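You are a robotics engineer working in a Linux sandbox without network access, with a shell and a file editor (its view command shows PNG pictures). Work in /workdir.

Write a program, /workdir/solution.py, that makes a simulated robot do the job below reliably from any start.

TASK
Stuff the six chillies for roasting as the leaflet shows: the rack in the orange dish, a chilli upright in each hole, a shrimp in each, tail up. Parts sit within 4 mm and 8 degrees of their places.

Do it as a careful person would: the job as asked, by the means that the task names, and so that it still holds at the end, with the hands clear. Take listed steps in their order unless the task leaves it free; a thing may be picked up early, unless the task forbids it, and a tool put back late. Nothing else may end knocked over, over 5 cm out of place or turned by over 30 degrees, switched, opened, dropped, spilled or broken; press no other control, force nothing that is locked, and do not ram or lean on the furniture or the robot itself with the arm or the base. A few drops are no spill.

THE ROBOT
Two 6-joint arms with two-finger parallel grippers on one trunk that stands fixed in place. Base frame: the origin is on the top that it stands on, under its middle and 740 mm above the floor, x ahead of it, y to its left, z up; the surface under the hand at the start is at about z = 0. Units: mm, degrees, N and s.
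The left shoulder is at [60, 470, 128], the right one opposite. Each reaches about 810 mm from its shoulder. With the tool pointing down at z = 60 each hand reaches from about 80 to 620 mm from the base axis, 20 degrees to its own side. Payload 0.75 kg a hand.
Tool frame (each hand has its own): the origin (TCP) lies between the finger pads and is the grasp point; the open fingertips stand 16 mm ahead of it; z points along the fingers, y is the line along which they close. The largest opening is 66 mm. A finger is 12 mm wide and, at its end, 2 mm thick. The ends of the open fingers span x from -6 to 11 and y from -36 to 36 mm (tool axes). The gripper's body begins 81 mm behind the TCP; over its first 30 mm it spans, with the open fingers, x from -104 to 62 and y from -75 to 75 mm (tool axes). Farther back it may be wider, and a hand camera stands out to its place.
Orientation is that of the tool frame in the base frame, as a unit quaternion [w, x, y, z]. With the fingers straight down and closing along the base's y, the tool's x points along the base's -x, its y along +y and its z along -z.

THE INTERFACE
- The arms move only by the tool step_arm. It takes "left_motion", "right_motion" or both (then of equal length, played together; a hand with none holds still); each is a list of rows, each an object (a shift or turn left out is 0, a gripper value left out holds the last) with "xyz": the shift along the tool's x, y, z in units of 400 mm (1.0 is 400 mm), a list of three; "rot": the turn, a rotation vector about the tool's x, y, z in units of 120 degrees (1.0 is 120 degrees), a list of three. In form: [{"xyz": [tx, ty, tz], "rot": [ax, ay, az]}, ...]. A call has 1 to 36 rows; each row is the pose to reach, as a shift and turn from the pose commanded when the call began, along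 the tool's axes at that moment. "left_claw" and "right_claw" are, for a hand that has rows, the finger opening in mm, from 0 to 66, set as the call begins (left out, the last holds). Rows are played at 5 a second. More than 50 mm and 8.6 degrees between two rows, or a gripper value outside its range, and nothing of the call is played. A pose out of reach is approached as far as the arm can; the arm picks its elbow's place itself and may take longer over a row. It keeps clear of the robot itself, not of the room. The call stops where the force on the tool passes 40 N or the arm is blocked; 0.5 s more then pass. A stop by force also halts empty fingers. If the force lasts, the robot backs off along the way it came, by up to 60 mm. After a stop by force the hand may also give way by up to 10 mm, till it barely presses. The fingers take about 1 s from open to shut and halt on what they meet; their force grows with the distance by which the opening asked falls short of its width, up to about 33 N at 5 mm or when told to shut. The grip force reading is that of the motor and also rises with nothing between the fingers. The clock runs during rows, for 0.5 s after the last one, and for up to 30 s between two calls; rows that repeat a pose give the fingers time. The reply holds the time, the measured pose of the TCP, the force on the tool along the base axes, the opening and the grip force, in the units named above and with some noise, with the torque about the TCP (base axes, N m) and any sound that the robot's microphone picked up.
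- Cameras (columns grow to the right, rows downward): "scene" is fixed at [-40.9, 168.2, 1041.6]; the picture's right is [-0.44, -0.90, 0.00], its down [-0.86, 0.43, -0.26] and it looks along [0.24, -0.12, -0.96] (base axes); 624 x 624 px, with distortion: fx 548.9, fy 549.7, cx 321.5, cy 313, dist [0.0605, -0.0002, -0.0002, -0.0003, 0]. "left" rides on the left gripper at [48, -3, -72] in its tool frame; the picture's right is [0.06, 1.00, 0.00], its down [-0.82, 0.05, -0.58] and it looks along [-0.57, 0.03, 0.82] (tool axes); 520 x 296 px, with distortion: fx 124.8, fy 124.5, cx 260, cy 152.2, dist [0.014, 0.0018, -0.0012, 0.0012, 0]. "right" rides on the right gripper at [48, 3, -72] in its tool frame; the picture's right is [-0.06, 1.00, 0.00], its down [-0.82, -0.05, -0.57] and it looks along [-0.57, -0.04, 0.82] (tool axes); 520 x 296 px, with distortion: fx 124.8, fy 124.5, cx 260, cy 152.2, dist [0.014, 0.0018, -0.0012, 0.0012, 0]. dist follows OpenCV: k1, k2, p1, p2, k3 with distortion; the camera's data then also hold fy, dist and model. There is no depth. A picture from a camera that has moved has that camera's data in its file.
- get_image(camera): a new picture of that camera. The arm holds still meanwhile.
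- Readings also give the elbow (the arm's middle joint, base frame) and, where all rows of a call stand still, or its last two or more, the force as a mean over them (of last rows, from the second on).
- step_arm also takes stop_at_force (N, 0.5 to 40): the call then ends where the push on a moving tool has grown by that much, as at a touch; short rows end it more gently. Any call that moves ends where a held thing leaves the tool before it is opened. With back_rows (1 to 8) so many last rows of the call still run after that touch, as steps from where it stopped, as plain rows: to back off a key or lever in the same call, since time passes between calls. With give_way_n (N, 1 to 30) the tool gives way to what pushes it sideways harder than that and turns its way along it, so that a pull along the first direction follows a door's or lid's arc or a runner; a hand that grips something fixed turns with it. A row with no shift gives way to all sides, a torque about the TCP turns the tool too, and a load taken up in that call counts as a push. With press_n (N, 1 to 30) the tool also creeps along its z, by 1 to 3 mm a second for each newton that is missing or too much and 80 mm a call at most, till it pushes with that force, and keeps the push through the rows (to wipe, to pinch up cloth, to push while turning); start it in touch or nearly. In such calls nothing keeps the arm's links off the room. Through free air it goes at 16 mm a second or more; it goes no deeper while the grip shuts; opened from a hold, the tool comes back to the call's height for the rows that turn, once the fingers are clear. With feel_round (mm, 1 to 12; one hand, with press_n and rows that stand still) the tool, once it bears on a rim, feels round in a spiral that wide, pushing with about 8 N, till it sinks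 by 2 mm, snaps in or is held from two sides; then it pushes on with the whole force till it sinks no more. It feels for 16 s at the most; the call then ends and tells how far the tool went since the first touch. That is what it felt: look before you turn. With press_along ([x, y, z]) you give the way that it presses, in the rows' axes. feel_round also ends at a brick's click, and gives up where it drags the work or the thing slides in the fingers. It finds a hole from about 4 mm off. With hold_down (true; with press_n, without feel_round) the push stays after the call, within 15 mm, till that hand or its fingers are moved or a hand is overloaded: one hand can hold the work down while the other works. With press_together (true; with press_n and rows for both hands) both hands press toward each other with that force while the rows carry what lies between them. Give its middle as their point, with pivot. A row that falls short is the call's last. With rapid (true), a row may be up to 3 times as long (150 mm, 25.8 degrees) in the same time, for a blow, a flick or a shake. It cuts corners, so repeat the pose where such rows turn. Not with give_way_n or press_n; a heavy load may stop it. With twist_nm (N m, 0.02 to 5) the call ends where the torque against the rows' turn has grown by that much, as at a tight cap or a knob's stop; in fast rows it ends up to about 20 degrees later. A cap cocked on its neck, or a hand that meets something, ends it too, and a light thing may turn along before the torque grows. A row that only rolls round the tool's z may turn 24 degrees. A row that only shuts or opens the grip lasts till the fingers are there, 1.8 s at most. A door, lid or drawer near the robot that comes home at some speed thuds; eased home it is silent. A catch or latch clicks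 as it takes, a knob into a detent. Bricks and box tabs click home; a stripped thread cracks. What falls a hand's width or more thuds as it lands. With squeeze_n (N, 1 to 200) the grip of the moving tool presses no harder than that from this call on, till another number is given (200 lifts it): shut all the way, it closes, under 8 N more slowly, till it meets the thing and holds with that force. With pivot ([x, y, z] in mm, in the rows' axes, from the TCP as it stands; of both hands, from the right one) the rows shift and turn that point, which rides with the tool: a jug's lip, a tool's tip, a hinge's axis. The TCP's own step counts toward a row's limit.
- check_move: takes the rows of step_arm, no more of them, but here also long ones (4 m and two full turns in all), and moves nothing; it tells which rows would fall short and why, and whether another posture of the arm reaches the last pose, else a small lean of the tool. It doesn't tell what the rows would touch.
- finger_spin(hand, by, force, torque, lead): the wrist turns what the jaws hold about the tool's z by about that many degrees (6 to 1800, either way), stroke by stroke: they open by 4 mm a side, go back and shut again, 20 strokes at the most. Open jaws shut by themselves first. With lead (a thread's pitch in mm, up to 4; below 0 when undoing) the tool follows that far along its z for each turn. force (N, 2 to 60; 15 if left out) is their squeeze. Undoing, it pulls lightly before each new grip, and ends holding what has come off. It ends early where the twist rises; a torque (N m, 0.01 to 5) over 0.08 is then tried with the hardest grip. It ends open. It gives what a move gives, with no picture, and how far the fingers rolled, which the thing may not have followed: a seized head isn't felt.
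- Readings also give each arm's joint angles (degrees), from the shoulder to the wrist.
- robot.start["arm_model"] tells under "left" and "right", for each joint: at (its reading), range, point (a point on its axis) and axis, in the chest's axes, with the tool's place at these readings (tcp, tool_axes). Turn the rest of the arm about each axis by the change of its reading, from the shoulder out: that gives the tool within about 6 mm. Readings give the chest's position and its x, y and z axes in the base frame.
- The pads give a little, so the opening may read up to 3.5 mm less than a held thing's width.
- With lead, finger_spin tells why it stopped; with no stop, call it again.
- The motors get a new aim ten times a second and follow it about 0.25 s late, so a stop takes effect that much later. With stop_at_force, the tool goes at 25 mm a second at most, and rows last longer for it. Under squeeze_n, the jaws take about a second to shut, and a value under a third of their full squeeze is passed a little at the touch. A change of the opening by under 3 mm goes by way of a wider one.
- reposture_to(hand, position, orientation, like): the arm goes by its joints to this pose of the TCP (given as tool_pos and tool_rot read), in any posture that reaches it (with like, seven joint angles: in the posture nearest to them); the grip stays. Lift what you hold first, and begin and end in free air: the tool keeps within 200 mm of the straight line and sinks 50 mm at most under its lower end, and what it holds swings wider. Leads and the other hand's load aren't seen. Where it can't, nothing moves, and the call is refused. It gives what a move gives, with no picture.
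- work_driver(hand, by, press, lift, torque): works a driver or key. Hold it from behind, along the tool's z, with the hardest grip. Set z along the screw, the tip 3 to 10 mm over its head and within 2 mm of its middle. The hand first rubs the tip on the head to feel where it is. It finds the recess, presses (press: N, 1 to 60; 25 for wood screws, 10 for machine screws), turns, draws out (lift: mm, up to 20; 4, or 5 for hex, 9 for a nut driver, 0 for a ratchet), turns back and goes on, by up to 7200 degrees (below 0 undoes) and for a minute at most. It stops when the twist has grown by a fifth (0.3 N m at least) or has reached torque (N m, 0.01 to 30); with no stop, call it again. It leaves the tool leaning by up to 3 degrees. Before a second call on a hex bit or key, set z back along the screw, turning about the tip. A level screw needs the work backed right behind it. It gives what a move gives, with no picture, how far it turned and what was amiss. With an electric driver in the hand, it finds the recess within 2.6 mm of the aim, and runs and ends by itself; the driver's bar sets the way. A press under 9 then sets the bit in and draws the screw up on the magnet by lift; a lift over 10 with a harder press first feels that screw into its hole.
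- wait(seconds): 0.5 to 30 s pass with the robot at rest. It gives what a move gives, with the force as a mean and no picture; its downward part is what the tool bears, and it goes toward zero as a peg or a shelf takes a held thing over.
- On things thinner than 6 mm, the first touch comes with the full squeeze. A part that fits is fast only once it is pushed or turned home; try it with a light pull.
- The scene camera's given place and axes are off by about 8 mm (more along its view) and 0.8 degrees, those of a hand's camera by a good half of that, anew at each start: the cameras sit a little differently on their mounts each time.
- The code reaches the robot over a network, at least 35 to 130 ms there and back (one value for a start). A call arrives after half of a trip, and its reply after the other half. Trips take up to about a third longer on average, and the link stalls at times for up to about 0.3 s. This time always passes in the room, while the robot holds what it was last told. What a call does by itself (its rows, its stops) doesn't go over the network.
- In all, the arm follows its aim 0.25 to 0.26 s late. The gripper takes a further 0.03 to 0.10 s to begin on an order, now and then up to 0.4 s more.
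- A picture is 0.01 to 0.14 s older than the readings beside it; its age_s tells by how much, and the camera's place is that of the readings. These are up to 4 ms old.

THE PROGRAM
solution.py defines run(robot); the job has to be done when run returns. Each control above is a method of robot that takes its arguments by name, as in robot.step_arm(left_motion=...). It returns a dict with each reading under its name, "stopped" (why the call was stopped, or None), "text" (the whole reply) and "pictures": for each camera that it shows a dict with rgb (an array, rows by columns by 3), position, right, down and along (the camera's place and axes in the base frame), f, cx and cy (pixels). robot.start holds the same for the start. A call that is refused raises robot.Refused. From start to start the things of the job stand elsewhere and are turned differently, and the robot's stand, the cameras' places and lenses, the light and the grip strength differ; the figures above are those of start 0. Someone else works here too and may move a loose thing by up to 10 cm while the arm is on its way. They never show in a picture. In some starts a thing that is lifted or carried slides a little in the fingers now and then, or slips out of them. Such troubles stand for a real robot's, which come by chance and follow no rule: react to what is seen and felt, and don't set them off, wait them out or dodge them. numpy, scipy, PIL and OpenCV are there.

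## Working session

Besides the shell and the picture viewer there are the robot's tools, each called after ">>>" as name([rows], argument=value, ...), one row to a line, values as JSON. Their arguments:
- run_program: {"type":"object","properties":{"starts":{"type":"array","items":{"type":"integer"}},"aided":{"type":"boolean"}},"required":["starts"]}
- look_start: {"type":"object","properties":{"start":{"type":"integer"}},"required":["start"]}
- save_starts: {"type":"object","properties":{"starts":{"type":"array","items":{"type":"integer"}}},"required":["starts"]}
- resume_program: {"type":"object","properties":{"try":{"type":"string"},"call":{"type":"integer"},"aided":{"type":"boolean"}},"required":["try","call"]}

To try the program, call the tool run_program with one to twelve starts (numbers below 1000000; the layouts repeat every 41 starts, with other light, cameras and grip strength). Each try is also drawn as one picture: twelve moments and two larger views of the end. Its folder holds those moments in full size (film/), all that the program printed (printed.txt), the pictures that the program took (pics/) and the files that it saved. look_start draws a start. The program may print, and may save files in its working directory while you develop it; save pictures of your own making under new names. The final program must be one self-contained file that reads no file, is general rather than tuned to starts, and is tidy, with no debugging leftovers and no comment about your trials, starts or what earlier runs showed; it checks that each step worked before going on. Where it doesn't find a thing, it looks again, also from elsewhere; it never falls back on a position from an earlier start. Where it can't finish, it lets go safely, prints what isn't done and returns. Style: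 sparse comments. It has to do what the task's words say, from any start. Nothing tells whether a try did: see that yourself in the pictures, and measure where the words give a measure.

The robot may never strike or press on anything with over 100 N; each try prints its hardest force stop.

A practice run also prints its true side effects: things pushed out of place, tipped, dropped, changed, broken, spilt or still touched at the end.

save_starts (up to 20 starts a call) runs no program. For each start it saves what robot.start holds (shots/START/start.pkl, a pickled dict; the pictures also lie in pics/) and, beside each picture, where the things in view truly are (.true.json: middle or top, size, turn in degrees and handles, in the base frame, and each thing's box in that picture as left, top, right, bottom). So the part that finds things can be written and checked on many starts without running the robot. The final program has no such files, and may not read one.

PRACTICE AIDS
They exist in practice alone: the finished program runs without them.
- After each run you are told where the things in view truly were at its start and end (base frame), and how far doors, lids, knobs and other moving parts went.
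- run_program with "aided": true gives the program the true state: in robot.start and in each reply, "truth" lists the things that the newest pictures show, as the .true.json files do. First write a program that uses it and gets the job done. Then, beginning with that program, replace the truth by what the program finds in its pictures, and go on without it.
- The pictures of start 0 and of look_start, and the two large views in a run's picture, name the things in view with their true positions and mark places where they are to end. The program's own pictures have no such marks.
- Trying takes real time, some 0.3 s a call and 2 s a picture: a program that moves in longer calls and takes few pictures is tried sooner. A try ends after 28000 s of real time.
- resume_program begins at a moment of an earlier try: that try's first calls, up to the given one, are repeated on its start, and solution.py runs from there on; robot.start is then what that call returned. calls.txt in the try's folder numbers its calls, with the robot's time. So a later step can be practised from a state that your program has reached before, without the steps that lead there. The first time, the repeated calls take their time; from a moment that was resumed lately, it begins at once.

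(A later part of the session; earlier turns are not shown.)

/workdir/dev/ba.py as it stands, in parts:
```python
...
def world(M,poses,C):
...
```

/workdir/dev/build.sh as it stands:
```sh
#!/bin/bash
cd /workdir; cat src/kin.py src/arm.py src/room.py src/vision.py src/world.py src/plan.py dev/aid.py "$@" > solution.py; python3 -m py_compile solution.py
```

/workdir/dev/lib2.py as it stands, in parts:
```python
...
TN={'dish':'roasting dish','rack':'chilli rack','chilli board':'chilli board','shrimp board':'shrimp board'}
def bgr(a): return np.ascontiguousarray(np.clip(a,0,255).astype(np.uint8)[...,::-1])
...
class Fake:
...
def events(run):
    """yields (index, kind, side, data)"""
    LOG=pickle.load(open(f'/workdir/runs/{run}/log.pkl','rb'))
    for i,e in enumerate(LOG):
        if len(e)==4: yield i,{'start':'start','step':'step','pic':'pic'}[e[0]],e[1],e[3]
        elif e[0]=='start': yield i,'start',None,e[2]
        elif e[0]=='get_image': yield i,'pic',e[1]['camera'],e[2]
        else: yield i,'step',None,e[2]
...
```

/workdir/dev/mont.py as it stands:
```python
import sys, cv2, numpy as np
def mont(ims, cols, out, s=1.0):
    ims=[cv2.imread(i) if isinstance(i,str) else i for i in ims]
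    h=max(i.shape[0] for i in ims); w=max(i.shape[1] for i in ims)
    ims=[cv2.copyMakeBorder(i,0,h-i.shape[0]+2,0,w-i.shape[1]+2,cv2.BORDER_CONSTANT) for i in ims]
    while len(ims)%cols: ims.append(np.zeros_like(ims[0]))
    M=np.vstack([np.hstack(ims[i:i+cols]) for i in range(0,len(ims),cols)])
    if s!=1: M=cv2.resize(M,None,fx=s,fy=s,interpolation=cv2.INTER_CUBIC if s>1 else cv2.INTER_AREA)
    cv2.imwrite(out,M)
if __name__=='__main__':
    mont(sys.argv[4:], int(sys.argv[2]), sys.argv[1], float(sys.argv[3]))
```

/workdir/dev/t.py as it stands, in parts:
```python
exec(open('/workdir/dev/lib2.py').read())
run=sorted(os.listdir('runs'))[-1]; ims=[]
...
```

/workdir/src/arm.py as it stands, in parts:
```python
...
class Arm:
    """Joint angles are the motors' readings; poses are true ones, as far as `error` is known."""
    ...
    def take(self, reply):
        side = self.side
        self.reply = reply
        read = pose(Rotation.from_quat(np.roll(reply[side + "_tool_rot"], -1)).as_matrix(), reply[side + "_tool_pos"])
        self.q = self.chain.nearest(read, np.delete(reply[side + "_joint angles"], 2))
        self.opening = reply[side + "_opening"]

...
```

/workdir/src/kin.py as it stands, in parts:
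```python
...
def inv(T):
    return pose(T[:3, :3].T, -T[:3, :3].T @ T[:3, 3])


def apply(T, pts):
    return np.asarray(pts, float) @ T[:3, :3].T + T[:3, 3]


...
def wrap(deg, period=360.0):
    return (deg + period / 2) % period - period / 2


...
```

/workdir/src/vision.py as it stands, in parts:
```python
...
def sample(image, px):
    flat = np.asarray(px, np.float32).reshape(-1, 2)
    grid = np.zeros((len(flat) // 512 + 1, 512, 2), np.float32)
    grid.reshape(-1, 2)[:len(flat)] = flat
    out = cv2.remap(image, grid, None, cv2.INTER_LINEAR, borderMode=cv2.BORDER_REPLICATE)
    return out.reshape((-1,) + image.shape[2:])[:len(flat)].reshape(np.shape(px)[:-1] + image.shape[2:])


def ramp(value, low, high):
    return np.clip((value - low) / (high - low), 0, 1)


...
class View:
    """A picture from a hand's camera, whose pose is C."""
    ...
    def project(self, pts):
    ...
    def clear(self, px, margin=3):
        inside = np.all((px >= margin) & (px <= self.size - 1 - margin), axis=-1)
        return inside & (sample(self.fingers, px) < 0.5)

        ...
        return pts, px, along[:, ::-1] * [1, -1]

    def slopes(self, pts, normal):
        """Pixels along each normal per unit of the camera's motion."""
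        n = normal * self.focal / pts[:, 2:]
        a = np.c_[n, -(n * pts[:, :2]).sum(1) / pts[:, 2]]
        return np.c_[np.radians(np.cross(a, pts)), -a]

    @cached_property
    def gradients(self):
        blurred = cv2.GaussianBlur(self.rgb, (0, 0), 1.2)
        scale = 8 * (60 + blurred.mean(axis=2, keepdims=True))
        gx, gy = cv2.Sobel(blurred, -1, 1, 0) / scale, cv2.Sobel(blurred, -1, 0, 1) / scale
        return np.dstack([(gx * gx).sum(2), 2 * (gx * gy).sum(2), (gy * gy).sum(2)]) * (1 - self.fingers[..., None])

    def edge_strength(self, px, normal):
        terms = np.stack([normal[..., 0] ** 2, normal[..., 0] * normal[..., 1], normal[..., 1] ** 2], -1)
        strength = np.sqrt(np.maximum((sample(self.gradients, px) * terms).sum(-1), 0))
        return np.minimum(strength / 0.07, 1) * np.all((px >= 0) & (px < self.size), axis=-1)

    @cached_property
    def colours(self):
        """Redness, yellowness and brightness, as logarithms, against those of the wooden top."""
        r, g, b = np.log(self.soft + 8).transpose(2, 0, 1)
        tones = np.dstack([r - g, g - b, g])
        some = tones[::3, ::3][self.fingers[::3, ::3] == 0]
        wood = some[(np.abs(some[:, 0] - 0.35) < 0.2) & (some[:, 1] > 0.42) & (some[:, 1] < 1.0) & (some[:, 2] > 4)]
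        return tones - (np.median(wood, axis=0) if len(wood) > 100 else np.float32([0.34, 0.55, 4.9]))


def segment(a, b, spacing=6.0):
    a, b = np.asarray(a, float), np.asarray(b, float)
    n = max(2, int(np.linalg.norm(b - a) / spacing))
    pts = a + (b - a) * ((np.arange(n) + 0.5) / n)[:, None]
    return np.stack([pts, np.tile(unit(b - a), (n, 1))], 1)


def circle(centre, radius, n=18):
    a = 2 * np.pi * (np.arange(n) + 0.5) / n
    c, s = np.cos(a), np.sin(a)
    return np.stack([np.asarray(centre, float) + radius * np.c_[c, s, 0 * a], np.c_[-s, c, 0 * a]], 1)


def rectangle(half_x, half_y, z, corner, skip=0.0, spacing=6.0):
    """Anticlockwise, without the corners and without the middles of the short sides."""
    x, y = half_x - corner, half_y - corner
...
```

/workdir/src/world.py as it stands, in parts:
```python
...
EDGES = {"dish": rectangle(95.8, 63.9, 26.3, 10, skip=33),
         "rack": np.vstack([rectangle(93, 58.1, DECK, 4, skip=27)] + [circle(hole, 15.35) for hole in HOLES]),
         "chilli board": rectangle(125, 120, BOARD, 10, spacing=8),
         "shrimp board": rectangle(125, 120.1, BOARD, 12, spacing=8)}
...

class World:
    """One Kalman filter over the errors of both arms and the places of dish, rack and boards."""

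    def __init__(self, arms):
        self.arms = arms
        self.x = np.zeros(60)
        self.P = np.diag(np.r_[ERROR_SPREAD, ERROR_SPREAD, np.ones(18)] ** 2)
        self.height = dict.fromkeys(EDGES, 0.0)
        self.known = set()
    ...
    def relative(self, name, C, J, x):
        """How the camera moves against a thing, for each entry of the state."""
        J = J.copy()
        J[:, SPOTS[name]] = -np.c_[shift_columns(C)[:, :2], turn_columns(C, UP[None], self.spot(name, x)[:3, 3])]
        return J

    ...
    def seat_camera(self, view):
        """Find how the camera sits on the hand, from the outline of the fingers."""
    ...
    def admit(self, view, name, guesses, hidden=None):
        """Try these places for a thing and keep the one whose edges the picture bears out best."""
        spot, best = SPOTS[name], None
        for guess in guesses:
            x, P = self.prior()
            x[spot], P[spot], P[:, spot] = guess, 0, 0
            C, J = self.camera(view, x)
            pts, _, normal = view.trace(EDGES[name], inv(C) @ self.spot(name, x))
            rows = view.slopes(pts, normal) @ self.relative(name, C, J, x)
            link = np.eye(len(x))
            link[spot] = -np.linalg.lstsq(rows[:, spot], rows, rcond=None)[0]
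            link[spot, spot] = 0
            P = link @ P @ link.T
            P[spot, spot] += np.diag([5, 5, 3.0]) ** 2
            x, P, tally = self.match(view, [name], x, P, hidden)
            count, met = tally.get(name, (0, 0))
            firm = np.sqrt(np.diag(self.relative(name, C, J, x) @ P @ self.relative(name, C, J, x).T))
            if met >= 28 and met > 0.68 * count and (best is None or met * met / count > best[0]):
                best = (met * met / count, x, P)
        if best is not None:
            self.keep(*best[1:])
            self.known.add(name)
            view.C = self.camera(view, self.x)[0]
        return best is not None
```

>>> run_program(starts=[1,5,14,22,29,30,31,15,7,18], aided=true)

```text
start 1: the program ran to its end; ended at 65 s after 35 calls; force stops 0; side effects: none; picture: runs/014_start1/film.png
truly, at the start (base frame, mm): roasting dish middle [212.0, 68.0, 13.0], turned 67.0 degrees; chilli rack middle [395.0, 74.0, 35.0], turned -91.0 degrees; hollow chilli middle [257.0, 452.0, 21.0], turned -160.0 degrees; whole shrimp middle [171.0, -213.0, 16.0], turned -163.0 degrees; hollow chilli middle [231.0, 339.0, 21.0], turned -174.0 degrees; whole shrimp middle [189.0, -328.0, 16.0], turned -177.0 degrees; hollow chilli middle [329.0, 435.0, 21.0], turned -177.0 degrees; whole shrimp middle [244.0, -202.0, 16.0], turned -180.0 degrees; hollow chilli middle [303.0, 322.0, 21.0], turned -163.0 degrees; whole shrimp middle [262.0, -316.0, 16.0], turned -166.0 degrees; hollow chilli middle [401.0, 418.0, 21.0], turned -161.0 degrees; whole shrimp middle [317.0, -190.0, 16.0], turned -164.0 degrees; hollow chilli middle [375.0, 305.0, 21.0], turned -172.0 degrees; whole shrimp middle [335.0, -305.0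, 16.0], turned -175.0 degrees; chilli board middle [316.0, 378.0, 4.0], turned -103.0 degrees; chilli leaflet middle [575.0, 70.0, 133.0], turned -90.0 degrees
truly, at the end (base frame, mm): roasting dish middle [212.0, 68.0, 13.0], turned 67.0 degrees; chilli rack middle [395.0, 74.0, 35.0], turned -91.0 degrees; hollow chilli middle [257.0, 452.0, 21.0], turned -160.0 degrees; whole shrimp middle [171.0, -213.0, 16.0], turned -163.0 degrees; hollow chilli middle [231.0, 339.0, 21.0], turned -174.0 degrees; whole shrimp middle [189.0, -328.0, 16.0], turned -177.0 degrees; hollow chilli middle [329.0, 435.0, 21.0], turned -177.0 degrees; whole shrimp middle [244.0, -202.0, 16.0], turned -180.0 degrees; hollow chilli middle [303.0, 322.0, 21.0], turned -163.0 degrees; whole shrimp middle [262.0, -316.0, 16.0], turned -166.0 degrees; hollow chilli middle [401.0, 418.0, 21.0], turned -161.0 degrees; whole shrimp middle [317.0, -190.0, 16.0], turned -164.0 degrees; hollow chilli middle [375.0, 305.0, 21.0], turned -172.0 degrees; whole shrimp middle [335.0, -305.0, 16.0], turned -175.0 degrees; chilli board middle [316.0, 378.0, 4.0], turned -103.0 degrees; shrimp board middle [253.0, -259.0, 4.0], turned -81.0 degrees

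start 5: the program ran to its end; ended at 68 s after 35 calls; force stops 0; side effects: none; picture: runs/014_start5/film.png
truly, at the start (base frame, mm): roasting dish middle [216.0, 123.0, 13.0], turned -112.0 degrees; chilli rack middle [423.0, 94.0, 35.0], turned -102.0 degrees; hollow chilli middle [256.0, 458.0, 21.0], turned -144.0 degrees; whole shrimp middle [184.0, -112.0, 16.0], turned 176.0 degrees; hollow chilli middle [263.0, 342.0, 21.0], turned -158.0 degrees; whole shrimp middle [160.0, -225.0, 16.0], turned 162.0 degrees; hollow chilli middle [330.0, 463.0, 21.0], turned -161.0 degrees; whole shrimp middle [256.0, -127.0, 16.0], turned 159.0 degrees; hollow chilli middle [337.0, 347.0, 21.0], turned -147.0 degrees; whole shrimp middle [233.0, -241.0, 16.0], turned 173.0 degrees; hollow chilli middle [404.0, 467.0, 21.0], turned -145.0 degrees; whole shrimp middle [329.0, -142.0, 16.0], turned 175.0 degrees; hollow chilli middle [411.0, 352.0, 21.0], turned -156.0 degrees; whole shrimp middle [305.0, -256.0, 16.0], turned 164.0 degrees; shrimp board middle [244.0, -184.0, 4.0], turned -102.0 degrees; chilli board middle [333.0, 405.0, 4.0], turned -86.0 degrees
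truly, at the end (base frame, mm): roasting dish middle [216.0, 123.0, 13.0], turned -112.0 degrees; chilli rack middle [423.0, 94.0, 35.0], turned -102.0 degrees; hollow chilli middle [256.0, 458.0, 21.0], turned -144.0 degrees; hollow chilli middle [263.0, 342.0, 21.0], turned -158.0 degrees; whole shrimp middle [160.0, -225.0, 16.0], turned 162.0 degrees; hollow chilli middle [330.0, 463.0, 21.0], turned -161.0 degrees; whole shrimp middle [256.0, -127.0, 16.0], turned 159.0 degrees; hollow chilli middle [337.0, 347.0, 21.0], turned -147.0 degrees; whole shrimp middle [233.0, -241.0, 16.0], turned 173.0 degrees; hollow chilli middle [404.0, 467.0, 21.0], turned -145.0 degrees; whole shrimp middle [329.0, -142.0, 16.0], turned 175.0 degrees; hollow chilli middle [411.0, 352.0, 21.0], turned -156.0 degrees; whole shrimp middle [305.0, -256.0, 16.0], turned 164.0 degrees; chilli board middle [333.0, 405.0, 4.0], turned -86.0 degrees; shrimp board middle [244.0, -184.0, 4.0], turned -102.0 degrees

start 14: the program ran to its end; ended at 65 s after 35 calls; force stops 0; side effects: none; picture: runs/014_start14/film.png
truly, at the start (base frame, mm): roasting dish middle [300.0, 11.0, 13.0], turned -93.0 degrees; chilli rack middle [450.0, 10.0, 35.0], turned -88.0 degrees; hollow chilli middle [250.0, 368.0, 21.0], turned -144.0 degrees; whole shrimp middle [217.0, -217.0, 16.0], turned 178.0 degrees; hollow chilli middle [257.0, 252.0, 21.0], turned -158.0 degrees; whole shrimp middle [197.0, -331.0, 16.0], turned 164.0 degrees; hollow chilli middle [324.0, 372.0, 21.0], turned -161.0 degrees; whole shrimp middle [290.0, -230.0, 16.0], turned 161.0 degrees; hollow chilli middle [330.0, 256.0, 21.0], turned -147.0 degrees; whole shrimp middle [270.0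, -344.0, 16.0], turned 175.0 degrees; hollow chilli middle [398.0, 376.0, 21.0], turned -145.0 degrees; whole shrimp middle [363.0, -242.0, 16.0], turned 177.0 degrees; hollow chilli middle [404.0, 260.0, 21.0], turned -156.0 degrees; whole shrimp middle [343.0, -357.0, 16.0], turned 166.0 degrees; chilli board middle [327.0, 314.0, 4.0], turned -87.0 degrees; shrimp board middle [280.0, -287.0, 4.0], turned -100.0 degrees
truly, at the end (base frame, mm): roasting dish middle [300.0, 11.0, 13.0], turned -93.0 degrees; chilli rack middle [450.0, 10.0, 35.0], turned -88.0 degrees; hollow chilli middle [250.0, 368.0, 21.0], turned -144.0 degrees; whole shrimp middle [217.0, -217.0, 16.0], turned 178.0 degrees; hollow chilli middle [257.0, 252.0, 21.0], turned -158.0 degrees; whole shrimp middle [197.0, -331.0, 16.0], turned 164.0 degrees; hollow chilli middle [324.0, 372.0, 21.0], turned -161.0 degrees; whole shrimp middle [290.0, -230.0, 16.0], turned 161.0 degrees; hollow chilli middle [330.0, 256.0, 21.0], turned -147.0 degrees; whole shrimp middle [270.0, -344.0, 16.0], turned 175.0 degrees; hollow chilli middle [398.0, 376.0, 21.0], turned -145.0 degrees; whole shrimp middle [363.0, -242.0, 16.0], turned 177.0 degrees; hollow chilli middle [404.0, 260.0, 21.0], turned -156.0 degrees; whole shrimp middle [343.0, -357.0, 16.0], turned 166.0 degrees; chilli board middle [327.0, 314.0, 4.0], turned -87.0 degrees; shrimp board middle [280.0, -287.0, 4.0], turned -100.0 degrees

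start 22: the program ran to its end; ended at 65 s after 35 calls; force stops 0; side effects: none; picture: runs/014_start22/film.png
truly, at the start (base frame, mm): roasting dish middle [234.0, -78.0, 13.0], turned -13.0 degrees; chilli rack middle [441.0, -60.0, 35.0], turned -94.0 degrees; hollow chilli middle [131.0, 260.0, 21.0], turned -134.0 degrees; whole shrimp middle [216.0, -337.0, 16.0], turned -164.0 degrees; hollow chilli middle [158.0, 147.0, 21.0], turned -148.0 degrees; whole shrimp middle [231.0, -452.0, 16.0], turned -178.0 degrees; hollow chilli middle [203.0, 276.0, 21.0], turned -151.0 degrees; whole shrimp middle [289.0, -327.0, 16.0], turned 179.0 degrees; hollow chilli middle [230.0, 163.0, 21.0], turned -137.0 degrees; whole shrimp middle [304.0, -442.0, 16.0], turned -167.0 degrees; hollow chilli middle [275.0, 293.0, 21.0], turned -135.0 degrees; whole shrimp middle [362.0, -317.0, 16.0], turned -165.0 degrees; hollow chilli middle [302.0, 180.0, 21.0], turned -146.0 degrees; whole shrimp middle [378.0, -432.0, 16.0], turned -176.0 degrees; shrimp board middle [297.0, -384.0, 4.0], turned -82.0 degrees; chilli board middle [216.0, 220.0, 4.0], turned -77.0 degrees
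truly, at the end (base frame, mm): roasting dish middle [234.0, -78.0, 13.0], turned -13.0 degrees; chilli rack middle [441.0, -60.0, 35.0], turned -94.0 degrees; hollow chilli middle [131.0, 260.0, 21.0], turned -134.0 degrees; whole shrimp middle [216.0, -337.0, 16.0], turned -164.0 degrees; hollow chilli middle [158.0, 147.0, 21.0], turned -148.0 degrees; whole shrimp middle [231.0, -452.0, 16.0], turned -178.0 degrees; hollow chilli middle [203.0, 276.0, 21.0], turned -151.0 degrees; whole shrimp middle [289.0, -327.0, 16.0], turned 179.0 degrees; hollow chilli middle [230.0, 163.0, 21.0], turned -137.0 degrees; whole shrimp middle [304.0, -442.0, 16.0], turned -167.0 degrees; hollow chilli middle [275.0, 293.0, 21.0], turned -135.0 degrees; whole shrimp middle [362.0, -317.0, 16.0], turned -165.0 degrees; hollow chilli middle [302.0, 180.0, 21.0], turned -146.0 degrees; whole shrimp middle [378.0, -432.0, 16.0], turned -176.0 degrees; shrimp board middle [297.0, -384.0, 4.0], turned -82.0 degrees; chilli board middle [216.0, 220.0, 4.0], turned -77.0 degrees

start 29: the program ran to its end; ended at 65 s after 35 calls; force stops 0; side effects: none; picture: runs/014_start29/film.png
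truly, at the start (base frame, mm): roasting dish middle [164.0, 132.0, 13.0], turned -92.0 degrees; chilli rack middle [407.0, 95.0, 35.0], turned 61.0 degrees; hollow chilli middle [279.0, 456.0, 21.0], turned -140.0 degrees; whole shrimp middle [179.0, -121.0, 16.0], turned 168.0 degrees; hollow chilli middle [293.0, 341.0, 21.0], turned -154.0 degrees; whole shrimp middle [138.0, -230.0, 16.0], turned 154.0 degrees; hollow chilli middle [353.0, 465.0, 21.0], turned -157.0 degrees; whole shrimp middle [248.0, -147.0, 16.0], turned 151.0 degrees; hollow chilli middle [367.0, 350.0, 21.0], turned -143.0 degrees; whole shrimp middle [208.0, -256.0, 16.0], turned 165.0 degrees; hollow chilli middle [426.0, 474.0, 21.0], turned -141.0 degrees; whole shrimp middle [318.0, -173.0, 16.0], turned 167.0 degrees; hollow chilli middle [440.0, 359.0, 21.0], turned -152.0 degrees; whole shrimp middle [277.0, -281.0, 16.0], turned 156.0 degrees; chilli board middle [360.0, 408.0, 4.0], turned -83.0 degrees; shrimp board middle [228.0, -201.0, 4.0], turned -110.0 degrees
truly, at the end (base frame, mm): roasting dish middle [164.0, 132.0, 13.0], turned -92.0 degrees; chilli rack middle [407.0, 95.0, 35.0], turned 61.0 degrees; hollow chilli middle [279.0, 456.0, 21.0], turned -140.0 degrees; whole shrimp middle [179.0, -121.0, 16.0], turned 168.0 degrees; hollow chilli middle [293.0, 341.0, 21.0], turned -154.0 degrees; whole shrimp middle [138.0, -230.0, 16.0], turned 154.0 degrees; hollow chilli middle [353.0, 465.0, 21.0], turned -157.0 degrees; whole shrimp middle [248.0, -147.0, 16.0], turned 151.0 degrees; hollow chilli middle [367.0, 350.0, 21.0], turned -143.0 degrees; whole shrimp middle [208.0, -256.0, 16.0], turned 165.0 degrees; hollow chilli middle [426.0, 474.0, 21.0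], turned -141.0 degrees; whole shrimp middle [318.0, -173.0, 16.0], turned 167.0 degrees; hollow chilli middle [440.0, 359.0, 21.0], turned -152.0 degrees; whole shrimp middle [277.0, -281.0, 16.0], turned 156.0 degrees; chilli board middle [360.0, 408.0, 4.0], turned -83.0 degrees; shrimp board middle [228.0, -201.0, 4.0], turned -110.0 degrees

start 30: the program ran to its end; ended at 65 s after 35 calls; force stops 0; side effects: none; picture: runs/014_start30/film.png
truly, at the start (base frame, mm): roasting dish middle [210.0, 23.0, 13.0], turned -143.0 degrees; chilli rack middle [428.0, 7.0, 35.0], turned -87.0 degrees; hollow chilli middle [225.0, 393.0, 21.0], turned -155.0 degrees; whole shrimp middle [244.0, -239.0, 16.0], turned -161.0 degrees; hollow chilli middle [209.0, 278.0, 21.0], turned -169.0 degrees; whole shrimp middle [267.0, -353.0, 16.0], turned -175.0 degrees; hollow chilli middle [299.0, 383.0, 21.0], turned -172.0 degrees; whole shrimp middle [317.0, -224.0, 16.0], turned -178.0 degrees; hollow chilli middle [282.0, 268.0, 21.0], turned -158.0 degrees; whole shrimp middle [340.0, -338.0, 16.0], turned -164.0 degrees; hollow chilli middle [372.0, 372.0, 21.0], turned -156.0 degrees; whole shrimp middle [389.0, -210.0, 16.0], turned -162.0 degrees; hollow chilli middle [356.0, 257.0, 21.0], turned -167.0 degrees; whole shrimp middle [413.0, -323.0, 16.0], turned -173.0 degrees; shrimp board middle [328.0, -281.0, 4.0], turned -79.0 degrees; chilli leaflet middle [620.0, -77.0, 133.0], turned -89.0 degrees
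truly, at the end (base frame, mm): roasting dish middle [210.0, 23.0, 13.0], turned -143.0 degrees; chilli rack middle [428.0, 7.0, 35.0], turned -87.0 degrees; hollow chilli middle [225.0, 393.0, 21.0], turned -155.0 degrees; whole shrimp middle [244.0, -239.0, 16.0], turned -161.0 degrees; hollow chilli middle [209.0, 278.0, 21.0], turned -169.0 degrees; whole shrimp middle [267.0, -353.0, 16.0], turned -175.0 degrees; hollow chilli middle [299.0, 383.0, 21.0], turned -172.0 degrees; whole shrimp middle [317.0, -224.0, 16.0], turned -178.0 degrees; hollow chilli middle [282.0, 268.0, 21.0], turned -158.0 degrees; whole shrimp middle [340.0, -338.0, 16.0], turned -164.0 degrees; hollow chilli middle [372.0, 372.0, 21.0], turned -156.0 degrees; whole shrimp middle [389.0, -210.0, 16.0], turned -162.0 degrees; hollow chilli middle [356.0, 257.0, 21.0], turned -167.0 degrees; chilli board middle [290.0, 325.0, 4.0], turned -98.0 degrees; shrimp board middle [328.0, -281.0, 4.0], turned -79.0 degrees

start 31: the program ran to its end; ended at 66 s after 35 calls; force stops 0; side effects: none; picture: runs/014_start31/film.png
truly, at the start (base frame, mm): roasting dish middle [182.0, -58.0, 13.0], turned 171.0 degrees; chilli rack middle [381.0, -39.0, 35.0], turned -91.0 degrees; hollow chilli middle [96.0, 280.0, 21.0], turned -141.0 degrees; whole shrimp middle [219.0, -263.0, 16.0], turned -175.0 degrees; hollow chilli middle [110.0, 164.0, 21.0], turned -155.0 degrees; whole shrimp middle [214.0, -379.0, 16.0], turned 171.0 degrees; hollow chilli middle [170.0, 288.0, 21.0], turned -158.0 degrees; whole shrimp middle [293.0, -266.0, 16.0], turned 168.0 degrees; hollow chilli middle [183.0, 173.0, 21.0], turned -144.0 degrees; whole shrimp middle [288.0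, -382.0, 16.0], turned -178.0 degrees; hollow chilli middle [243.0, 297.0, 21.0], turned -142.0 degrees; whole shrimp middle [367.0, -269.0, 16.0], turned -176.0 degrees; hollow chilli middle [257.0, 181.0, 21.0], turned -153.0 degrees; whole shrimp middle [362.0, -385.0, 16.0], turned 173.0 degrees; shrimp board middle [291.0, -324.0, 4.0], turned -93.0 degrees; chilli leaflet middle [558.0, -38.0, 133.0], turned -89.0 degrees
truly, at the end (base frame, mm): roasting dish middle [182.0, -58.0, 13.0], turned 171.0 degrees; chilli rack middle [381.0, -39.0, 35.0], turned -91.0 degrees; hollow chilli middle [96.0, 280.0, 21.0], turned -141.0 degrees; whole shrimp middle [219.0, -263.0, 16.0], turned -175.0 degrees; hollow chilli middle [110.0, 164.0, 21.0], turned -155.0 degrees; whole shrimp middle [214.0, -379.0, 16.0], turned 171.0 degrees; hollow chilli middle [170.0, 288.0, 21.0], turned -158.0 degrees; whole shrimp middle [293.0, -266.0, 16.0], turned 168.0 degrees; hollow chilli middle [183.0, 173.0, 21.0], turned -144.0 degrees; whole shrimp middle [288.0, -382.0, 16.0], turned -178.0 degrees; hollow chilli middle [243.0, 297.0, 21.0], turned -142.0 degrees; whole shrimp middle [367.0, -269.0, 16.0], turned -176.0 degrees; hollow chilli middle [257.0, 181.0, 21.0], turned -153.0 degrees; whole shrimp middle [362.0, -385.0, 16.0], turned 173.0 degrees; shrimp board middle [291.0, -324.0, 4.0], turned -93.0 degrees; chilli board middle [176.0, 231.0, 4.0], turned -83.0 degrees

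start 15: the program ran to its end; ended at 65 s after 35 calls; force stops 0; side effects: none; picture: runs/014_start15/film.png
truly, at the start (base frame, mm): roasting dish middle [216.0, 122.0, 13.0], turned 70.0 degrees; chilli rack middle [440.0, 152.0, 35.0], turned -93.0 degrees; hollow chilli middle [252.0, 487.0, 21.0], turned -155.0 degrees; whole shrimp middle [179.0, -134.0, 16.0], turned 176.0 degrees; hollow chilli middle [236.0, 372.0, 21.0], turned -169.0 degrees; whole shrimp middle [156.0, -248.0, 16.0], turned 162.0 degrees; hollow chilli middle [325.0, 477.0, 21.0], turned -172.0 degrees; whole shrimp middle [252.0, -150.0, 16.0], turned 159.0 degrees; hollow chilli middle [309.0, 362.0, 21.0], turned -158.0 degrees; whole shrimp middle [228.0, -263.0, 16.0], turned 173.0 degrees; hollow chilli middle [399.0, 467.0, 21.0], turned -156.0 degrees; whole shrimp middle [324.0, -165.0, 16.0], turned 175.0 degrees; hollow chilli middle [383.0, 352.0, 21.0], turned -167.0 degrees; whole shrimp middle [301.0, -278.0, 16.0], turned 164.0 degrees; shrimp board middle [240.0, -206.0, 4.0], turned -102.0 degrees; chilli board middle [317.0, 419.0, 4.0], turned -98.0 degrees
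truly, at the end (base frame, mm): roasting dish middle [216.0, 122.0, 13.0], turned 70.0 degrees; chilli rack middle [440.0, 152.0, 35.0], turned -93.0 degrees; hollow chilli middle [252.0, 487.0, 21.0], turned -155.0 degrees; whole shrimp middle [179.0, -134.0, 16.0], turned 176.0 degrees; hollow chilli middle [236.0, 372.0, 21.0], turned -169.0 degrees; whole shrimp middle [156.0, -248.0, 16.0], turned 162.0 degrees; hollow chilli middle [325.0, 477.0, 21.0], turned -172.0 degrees; whole shrimp middle [252.0, -150.0, 16.0], turned 159.0 degrees; hollow chilli middle [309.0, 362.0, 21.0], turned -158.0 degrees; whole shrimp middle [228.0, -263.0, 16.0], turned 173.0 degrees; hollow chilli middle [399.0, 467.0, 21.0], turned -156.0 degrees; whole shrimp middle [324.0, -165.0, 16.0], turned 175.0 degrees; hollow chilli middle [383.0, 352.0, 21.0], turned -167.0 degrees; whole shrimp middle [301.0, -278.0, 16.0], turned 164.0 degrees; chilli board middle [317.0, 419.0, 4.0], turned -98.0 degrees; shrimp board middle [240.0, -206.0, 4.0], turned -102.0 degrees

start 7: the program ran to its end; ended at 68 s after 35 calls; force stops 0; side effects: none; picture: runs/014_start7/film.png
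truly, at the start (base frame, mm): roasting dish middle [302.0, -41.0, 13.0], turned 91.0 degrees; chilli rack middle [450.0, -40.0, 35.0], turned -88.0 degrees; hollow chilli middle [278.0, 335.0, 21.0], turned -143.0 degrees; whole shrimp middle [284.0, -273.0, 16.0], turned 175.0 degrees; hollow chilli middle [288.0, 219.0, 21.0], turned -157.0 degrees; whole shrimp middle [258.0, -386.0, 16.0], turned 161.0 degrees; hollow chilli middle [352.0, 341.0, 21.0], turned -160.0 degrees; whole shrimp middle [356.0, -289.0, 16.0], turned 158.0 degrees; hollow chilli middle [361.0, 225.0, 21.0], turned -146.0 degrees; whole shrimp middle [331.0, -402.0, 16.0], turned 172.0 degrees; hollow chilli middle [426.0, 347.0, 21.0], turned -144.0 degrees; whole shrimp middle [429.0, -306.0, 16.0], turned 174.0 degrees; hollow chilli middle [435.0, 231.0, 21.0], turned -155.0 degrees; whole shrimp middle [403.0, -419.0, 16.0], turned 163.0 degrees; shrimp board middle [344.0, -346.0, 4.0], turned -103.0 degrees; chilli board middle [357.0, 283.0, 4.0], turned -85.0 degrees
truly, at the end (base frame, mm): roasting dish middle [302.0, -41.0, 13.0], turned 91.0 degrees; chilli rack middle [450.0, -40.0, 35.0], turned -88.0 degrees; hollow chilli middle [278.0, 335.0, 21.0], turned -143.0 degrees; whole shrimp middle [284.0, -273.0, 16.0], turned 175.0 degrees; hollow chilli middle [288.0, 219.0, 21.0], turned -157.0 degrees; whole shrimp middle [258.0, -386.0, 16.0], turned 161.0 degrees; hollow chilli middle [352.0, 341.0, 21.0], turned -160.0 degrees; whole shrimp middle [356.0, -289.0, 16.0], turned 158.0 degrees; hollow chilli middle [361.0, 225.0, 21.0], turned -146.0 degrees; whole shrimp middle [331.0, -402.0, 16.0], turned 172.0 degrees; hollow chilli middle [426.0, 347.0,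 21.0], turned -144.0 degrees; whole shrimp middle [429.0, -306.0, 16.0], turned 174.0 degrees; hollow chilli middle [435.0, 231.0, 21.0], turned -155.0 degrees; whole shrimp middle [403.0, -419.0, 16.0], turned 163.0 degrees; shrimp board middle [344.0, -346.0, 4.0], turned -103.0 degrees; chilli board middle [357.0, 283.0, 4.0], turned -85.0 degrees

start 18: the program ran to its end; ended at 66 s after 35 calls; force stops 0; side effects: none; picture: runs/014_start18/film.png
truly, at the start (base frame, mm): roasting dish middle [270.0, 15.0, 13.0], turned -95.0 degrees; chilli rack middle [439.0, 29.0, 35.0], turned -83.0 degrees; hollow chilli middle [214.0, 344.0, 21.0], turned -136.0 degrees; whole shrimp middle [278.0, -236.0, 16.0], turned -164.0 degrees; hollow chilli middle [236.0, 230.0, 21.0], turned -150.0 degrees; whole shrimp middle [293.0, -351.0, 16.0], turned -178.0 degrees; hollow chilli middle [286.0, 358.0, 21.0], turned -153.0 degrees; whole shrimp middle [351.0, -227.0, 16.0], turned 179.0 degrees; hollow chilli middle [308.0, 244.0, 21.0], turned -139.0 degrees; whole shrimp middle [366.0, -342.0, 16.0], turned -167.0 degrees; hollow chilli middle [359.0, 372.0, 21.0], turned -137.0 degrees; whole shrimp middle [424.0, -217.0, 16.0], turned -165.0 degrees; hollow chilli middle [381.0, 258.0, 21.0], turned -148.0 degrees; whole shrimp middle [440.0, -332.0, 16.0], turned -176.0 degrees; shrimp board middle [359.0, -284.0, 4.0], turned -82.0 degrees; chilli board middle [297.0, 301.0, 4.0], turned -79.0 degrees
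truly, at the end (base frame, mm): roasting dish middle [270.0, 15.0, 13.0], turned -95.0 degrees; chilli rack middle [439.0, 29.0, 35.0], turned -83.0 degrees; hollow chilli middle [214.0, 344.0, 21.0], turned -136.0 degrees; whole shrimp middle [278.0, -236.0, 16.0], turned -164.0 degrees; hollow chilli middle [236.0, 230.0, 21.0], turned -150.0 degrees; whole shrimp middle [293.0, -351.0, 16.0], turned -178.0 degrees; hollow chilli middle [286.0, 358.0, 21.0], turned -153.0 degrees; whole shrimp middle [351.0, -227.0, 16.0], turned 179.0 degrees; hollow chilli middle [308.0, 244.0, 21.0], turned -139.0 degrees; whole shrimp middle [366.0, -342.0, 16.0], turned -167.0 degrees; hollow chilli middle [359.0, 372.0, 21.0], turned -137.0 degrees; hollow chilli middle [381.0, 258.0, 21.0], turned -148.0 degrees; whole shrimp middle [440.0, -332.0, 16.0], turned -176.0 degrees; chilli board middle [297.0, 301.0, 4.0], turned -79.0 degrees; shrimp board middle [359.0, -284.0, 4.0], turned -82.0 degrees
```

```bash
cd /workdir; python3 - <<'E'
exec(open('dev/lib2.py').read())
ims=[bgr(d['pictures'][s]['rgb'])[:200,60:460] for i,k,s,d in events('014_start29') if k=='pic']
cv2.imwrite('v/a.png',np.vstack([np.hstack(ims[i:i+4]) for i in range(0,16,4)]))
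E
```

```text
(no output)
```

View /workdir/v/a.png

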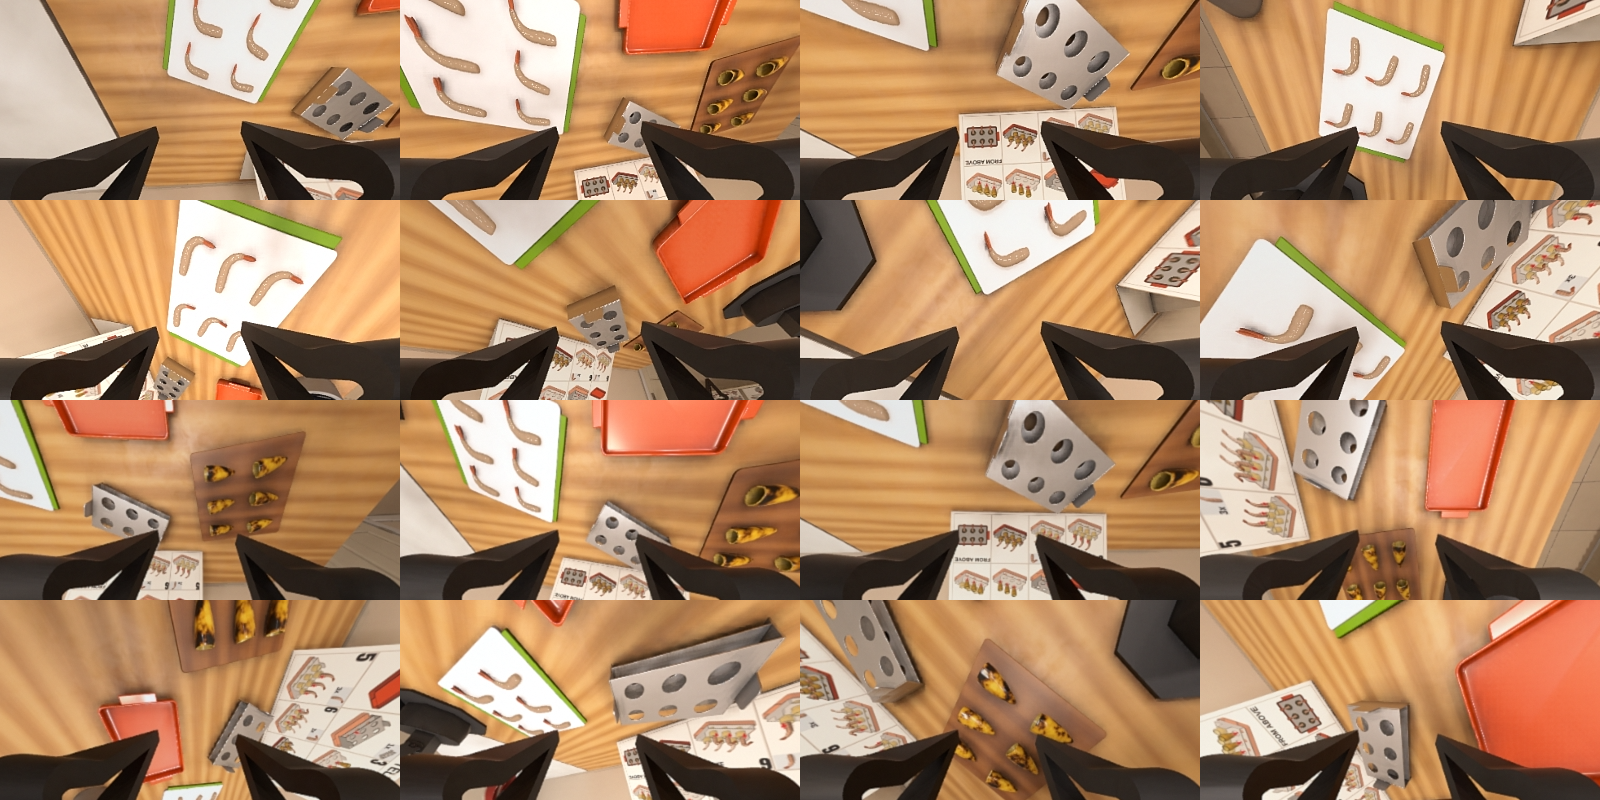

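```bash
cd /workdir; python3 - <<'E'
s=open('src/vision.py').read()
s=s.replace('''def segment(a, b''','''    @cached_property
    def likeness(self):
        red, yellow, light = self.colours.transpose(2, 0, 1)
        pale = ramp(-yellow, 0.14, 0.3) * ramp(-red, 0.07, 0.15) * ramp(light, -0.9, -0.6)
        return {"orange": ramp(red, 0.2, 0.45), "pale": pale, "white": pale * ramp(light, 0.1, 0.3),
                "green": ramp(-red, 0.25, 0.4) * ramp(yellow, 0.0, 0.3),
                "yellow": ramp(yellow, 0.15, 0.4) * ramp(-np.abs(red), -0.32, -0.22),
                "brown": ramp(-yellow, 0.03, 0.13) * ramp(-light, 0.02, 0.16) * ramp(-np.abs(red - 0.05), -0.22, -0.12)}

    def scan(self, stencils, z, cell, turns, low, high, apart):
        """Slide and turn colour stencils over a level plane. Gives (score, x, y, yaw), best first."""
        xs, ys = np.arange(low[0], high[0], cell), np.arange(low[1], high[1], cell)
        pts = apply(inv(self.C), np.dstack([*np.meshgrid(xs, ys), np.full((len(ys), len(xs)), z)]))
        px, distance = self.project(pts), np.linalg.norm(pts, axis=2)
        seen = self.clear(px, 1) & (pts[..., 2] > 0.35 * distance) & (self.C[2, 3] - z > 0.35 * distance)
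        maps = {colour: (2 * sample(self.likeness[colour], px) - 1) * seen for colour in stencils}
        scores = np.zeros((len(turns),) + seen.shape, np.float32)
        for colour, stencil in stencils.items():
            middle = (len(stencil) - 1) / 2
            for k, yaw in enumerate(turns):
                turned = cv2.warpAffine(stencil, cv2.getRotationMatrix2D((middle, middle), -yaw, 1), stencil.shape)
                scores[k] += cv2.filter2D(maps[colour], -1, turned, borderType=cv2.BORDER_CONSTANT)
        best, yaws = scores.max(axis=0), np.asarray(turns)[scores.argmax(axis=0)]
        peaks = np.argwhere((best == ndimage.maximum_filter(best, int(apart / cell))) & (best > 0.1))
        return sorted(((float(best[i, j]), xs[j], ys[i], float(yaws[i, j])) for i, j in peaks), reverse=True)


def stencil_grid(radius, cell):
    v = np.arange(-int(radius / cell), int(radius / cell) + 1) * cell
    return np.meshgrid(v, v)


def balanced(inside, outside, weight=1.0):
    return (0.5 * weight * (inside / inside.sum() - outside / outside.sum())).astype(np.float32)


def segment(a, b''').replace("np.float32([0.34, 0.55, 4.9]))\n\n\n    @","np.float32([0.34, 0.55, 4.9]))\n\n    @")
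open('src/vision.py','w').write(s)
s=open('src/world.py').read()
s=s.replace('''class World:''','''def flat_stencils(name, cell=4.0):
    x, y = stencil_grid(195, cell)
    half = {"dish": (99, 67), "rack": (93, 58)}.get(name, (125, 120))
    out = np.maximum(np.abs(x) - half[0], np.abs(y) - half[1])
    inside, outside = (out < 0) & (out > -24), (out > 2) & (out < 22)
    if name == "rack":
        return {"pale": balanced(out < 0, outside)}
    if name == "shrimp board":
        strips = (np.abs(np.abs(x) - 131) < 9) & (np.abs(y) < 110)
        return {"white": balanced(inside, outside, 0.75), "green": balanced(strips, (np.abs(out - 6) < 9) & ~strips, 0.35)}
    return {"orange" if name == "dish" else "brown": balanced(inside, outside)}


def flat_guesses(view, name, lift=0.0):
    z = EDGES[name][0, 0, 2] + lift
    return view.scan(flat_stencils(name), z, 4.0, range(0, 180, 5), (0, -640), (620, 640), 60)


class World:''')
s=s.replace("            firm = np.sqrt(np.diag(self.relative(name, C, J, x) @ P @ self.relative(name, C, J, x).T))\n","")
open('src/world.py','w').write(s)
E
cat > dev/t1.py <<'E'
exec(open('/workdir/dev/lib2.py').read())
runs=sorted(os.path.basename(r) for r in glob.glob('/workdir/runs/014_*'))
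def alltruth(run):
    tr={}
    for i,k,s,d in events(run):
        for t in d.get('truth',[]): tr.setdefault(t['name'],t)
    return tr
for run in runs:
    tr=alltruth(run); rows={n:[] for n in EDGES}
    for i,k,s,d in events(run):
        if k=='start': arms={s:Arm(Fake(d),s) for s in('left','right')}; W=World(arms.values())
        elif k=='step':
            for a in arms.values(): a.take(d)
        else:
            v=View(arms[s],d['pictures'][s]); W.seat_camera(v)
            for n in EDGES:
                g=flat_guesses(v,n); t=tr[TN[n]]
                ok=[j for j,(sc,x,y,yaw) in enumerate(g) if np.hypot(x-t['centre'][0],y-t['centre'][1])<60 and abs(wrap(yaw-t['yaw'],90 if n=='chilli board' else 180))<20]
                rows[n].append('  --   ' if not g else f'{g[0][0]:.2f}'[1:]+('*   ' if ok and ok[0]==0 else f'/{g[ok[0]][0]:.2f}'.replace('0.','.') if ok else '    '))
    if run in runs[:3]:
      for n in rows: print(run[4:],n[:6].ljust(6),' '.join(rows[n]))
    a=[(float(r[:3]),r[3]=='*',n) for n in rows for r in rows[n] if '--' not in r]
    print(run,{n[:6]:(max([s for s,o,m in a if m==n and not o],default=0),sorted([s for s,o,m in a if m==n and o])[-4:]) for n in rows})
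E
time python3 dev/t1.py
```

```text
start1 dish   .45*    .61*    .16     .22     .82*    .70*    .20     .24*    .34*    .22/.21 .16     .39*    .62*    .25*    .22     .31/.30
start1 rack   .56/.54 .56/.52 .45*    .49     .48     .44     .54     .41     .65*    .59/.52 .48*    .43     .58/.47 .57/.51 .30     .50*   
start1 chilli .14     .16     .14     .15     .15     .15/.10 .13     .15     .35*    .15     .16     .23*    .16/.15 .13     .21/.14 .17    
start1 shrimp .51*    .53*    .30*    .64*    .54*    .28/.15 .48*    .46*    .36*    .50*    .26*    .21     .48*    .52*    .18     .19    
014_start1 {'dish': (0.31, [0.61, 0.62, 0.7, 0.82]), 'rack': (0.59, [0.45, 0.48, 0.5, 0.65]), 'chilli': (0.21, [0.23, 0.35]), 'shrimp': (0.28, [0.52, 0.53, 0.54, 0.64])}
start14 dish   .83*    .70*    .21*    .23     .74*    .78*    .21     .52*    .57*    .43*    .20*    .22/.22 .79*    .67*    .21     .53*   
start14 rack   .53/.35 .50*    .58*    .51     .54/.39 .52*    .57     .49/.47 .59     .63/.54 .58*    .38     .67     .66/.55 .34     .53*   
start14 chilli .14     .14     .21     .15     .15     .13     .16     .15     .43*    .18/.13 .19     .28*    .23*    .13     .20/.18 .15    
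start14 shrimp .59*    .41*    .28*    .61*    .49*    .17     .54*    .40*    .37     .29*    .30*    .18     .39*    .39*    .22     .18    
014_start14 {'dish': (0.23, [0.74, 0.78, 0.79, 0.83]), 'rack': (0.67, [0.52, 0.53, 0.58, 0.58]), 'chilli': (0.21, [0.23, 0.28, 0.43]), 'shrimp': (0.37, [0.49, 0.54, 0.59, 0.61])}
start15 dish   .38*    .54*    .16     .22     .67     .52*    .22     .21     .22/.21 .22/.19 .16     .25*    .55*    .19/.18 .21     .36*   
start15 rack   .53*    .49/.34 .55*    .51     .52     .47     .53     .49     .54*    .55     .55*    .48*    .54/.44 .53/.43 .53*    .51*   
start15 chilli .15     .16     .14     .19     .18     .14     .13     .15     .36*    .15     .13     .18/.14 .17/.14 .13     .27*    .16    
start15 shrimp .47*    .42*    .30*    .71*    .55*    .19/.18 .40*    .48*    .30*    .34*    .21/.18 .19     .56*    .43*    .18     .19    
014_start15 {'dish': (0.67, [0.38, 0.52, 0.54, 0.55]), 'rack': (0.55, [0.53, 0.54, 0.55, 0.55]), 'chilli': (0.19, [0.27, 0.36]), 'shrimp': (0.21, [0.48, 0.55, 0.56, 0.71])}
014_start18 {'dish': (0.22, [0.73, 0.74, 0.77, 0.79]), 'rack': (0.63, [0.53, 0.59, 0.64, 0.64]), 'chilli': (0.16, [0.22, 0.24, 0.3, 0.37]), 'shrimp': (0.2, [0.5, 0.57, 0.68, 0.77])}
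014_start22 {'dish': (0.22, [0.56, 0.59, 0.65, 0.71]), 'rack': (0.55, [0.53, 0.58, 0.58, 0.62]), 'chilli': (0.27, [0.22, 0.37, 0.46, 0.58]), 'shrimp': (0.29, [0.52, 0.54, 0.55, 0.73])}
014_start29 {'dish': (0.23, [0.43, 0.46, 0.62, 0.73]), 'rack': (0.56, [0.63, 0.64, 0.65, 0.69]), 'chilli': (0.18, [0.25, 0.28, 0.41]), 'shrimp': (0.19, [0.57, 0.58, 0.61, 0.78])}
014_start30 {'dish': (0.22, [0.5, 0.56, 0.64, 0.76]), 'rack': (0.67, [0.55, 0.66, 0.68, 0.69]), 'chilli': (0.18, [0.2, 0.28, 0.34, 0.4]), 'shrimp': (0.39, [0.51, 0.57, 0.68, 0.77])}
014_start31 {'dish': (0.32, [0.43, 0.54, 0.57, 0.58]), 'rack': (0.56, [0.54, 0.54, 0.56, 0.63]), 'chilli': (0.18, [0.19, 0.2, 0.43, 0.46]), 'shrimp': (0.23, [0.48, 0.5, 0.57, 0.64])}
014_start5 {'dish': (0.27, [0.51, 0.6, 0.72, 0.77]), 'rack': (0.58, [0.65, 0.67, 0.68, 0.74]), 'chilli': (0.17, [0.27, 0.29, 0.43]), 'shrimp': (0.2, [0.57, 0.61, 0.63, 0.78])}
014_start7 {'dish': (0.22, [0.75, 0.82, 0.85, 0.87]), 'rack': (0.6, [0.51, 0.52, 0.55, 0.6]), 'chilli': (0.22, [0.26, 0.29, 0.35, 0.36]), 'shrimp': (0.19, [0.54, 0.62, 0.68, 0.77])}
real	1m53.181s
user	1m50.524s
sys	0m2.438s
```

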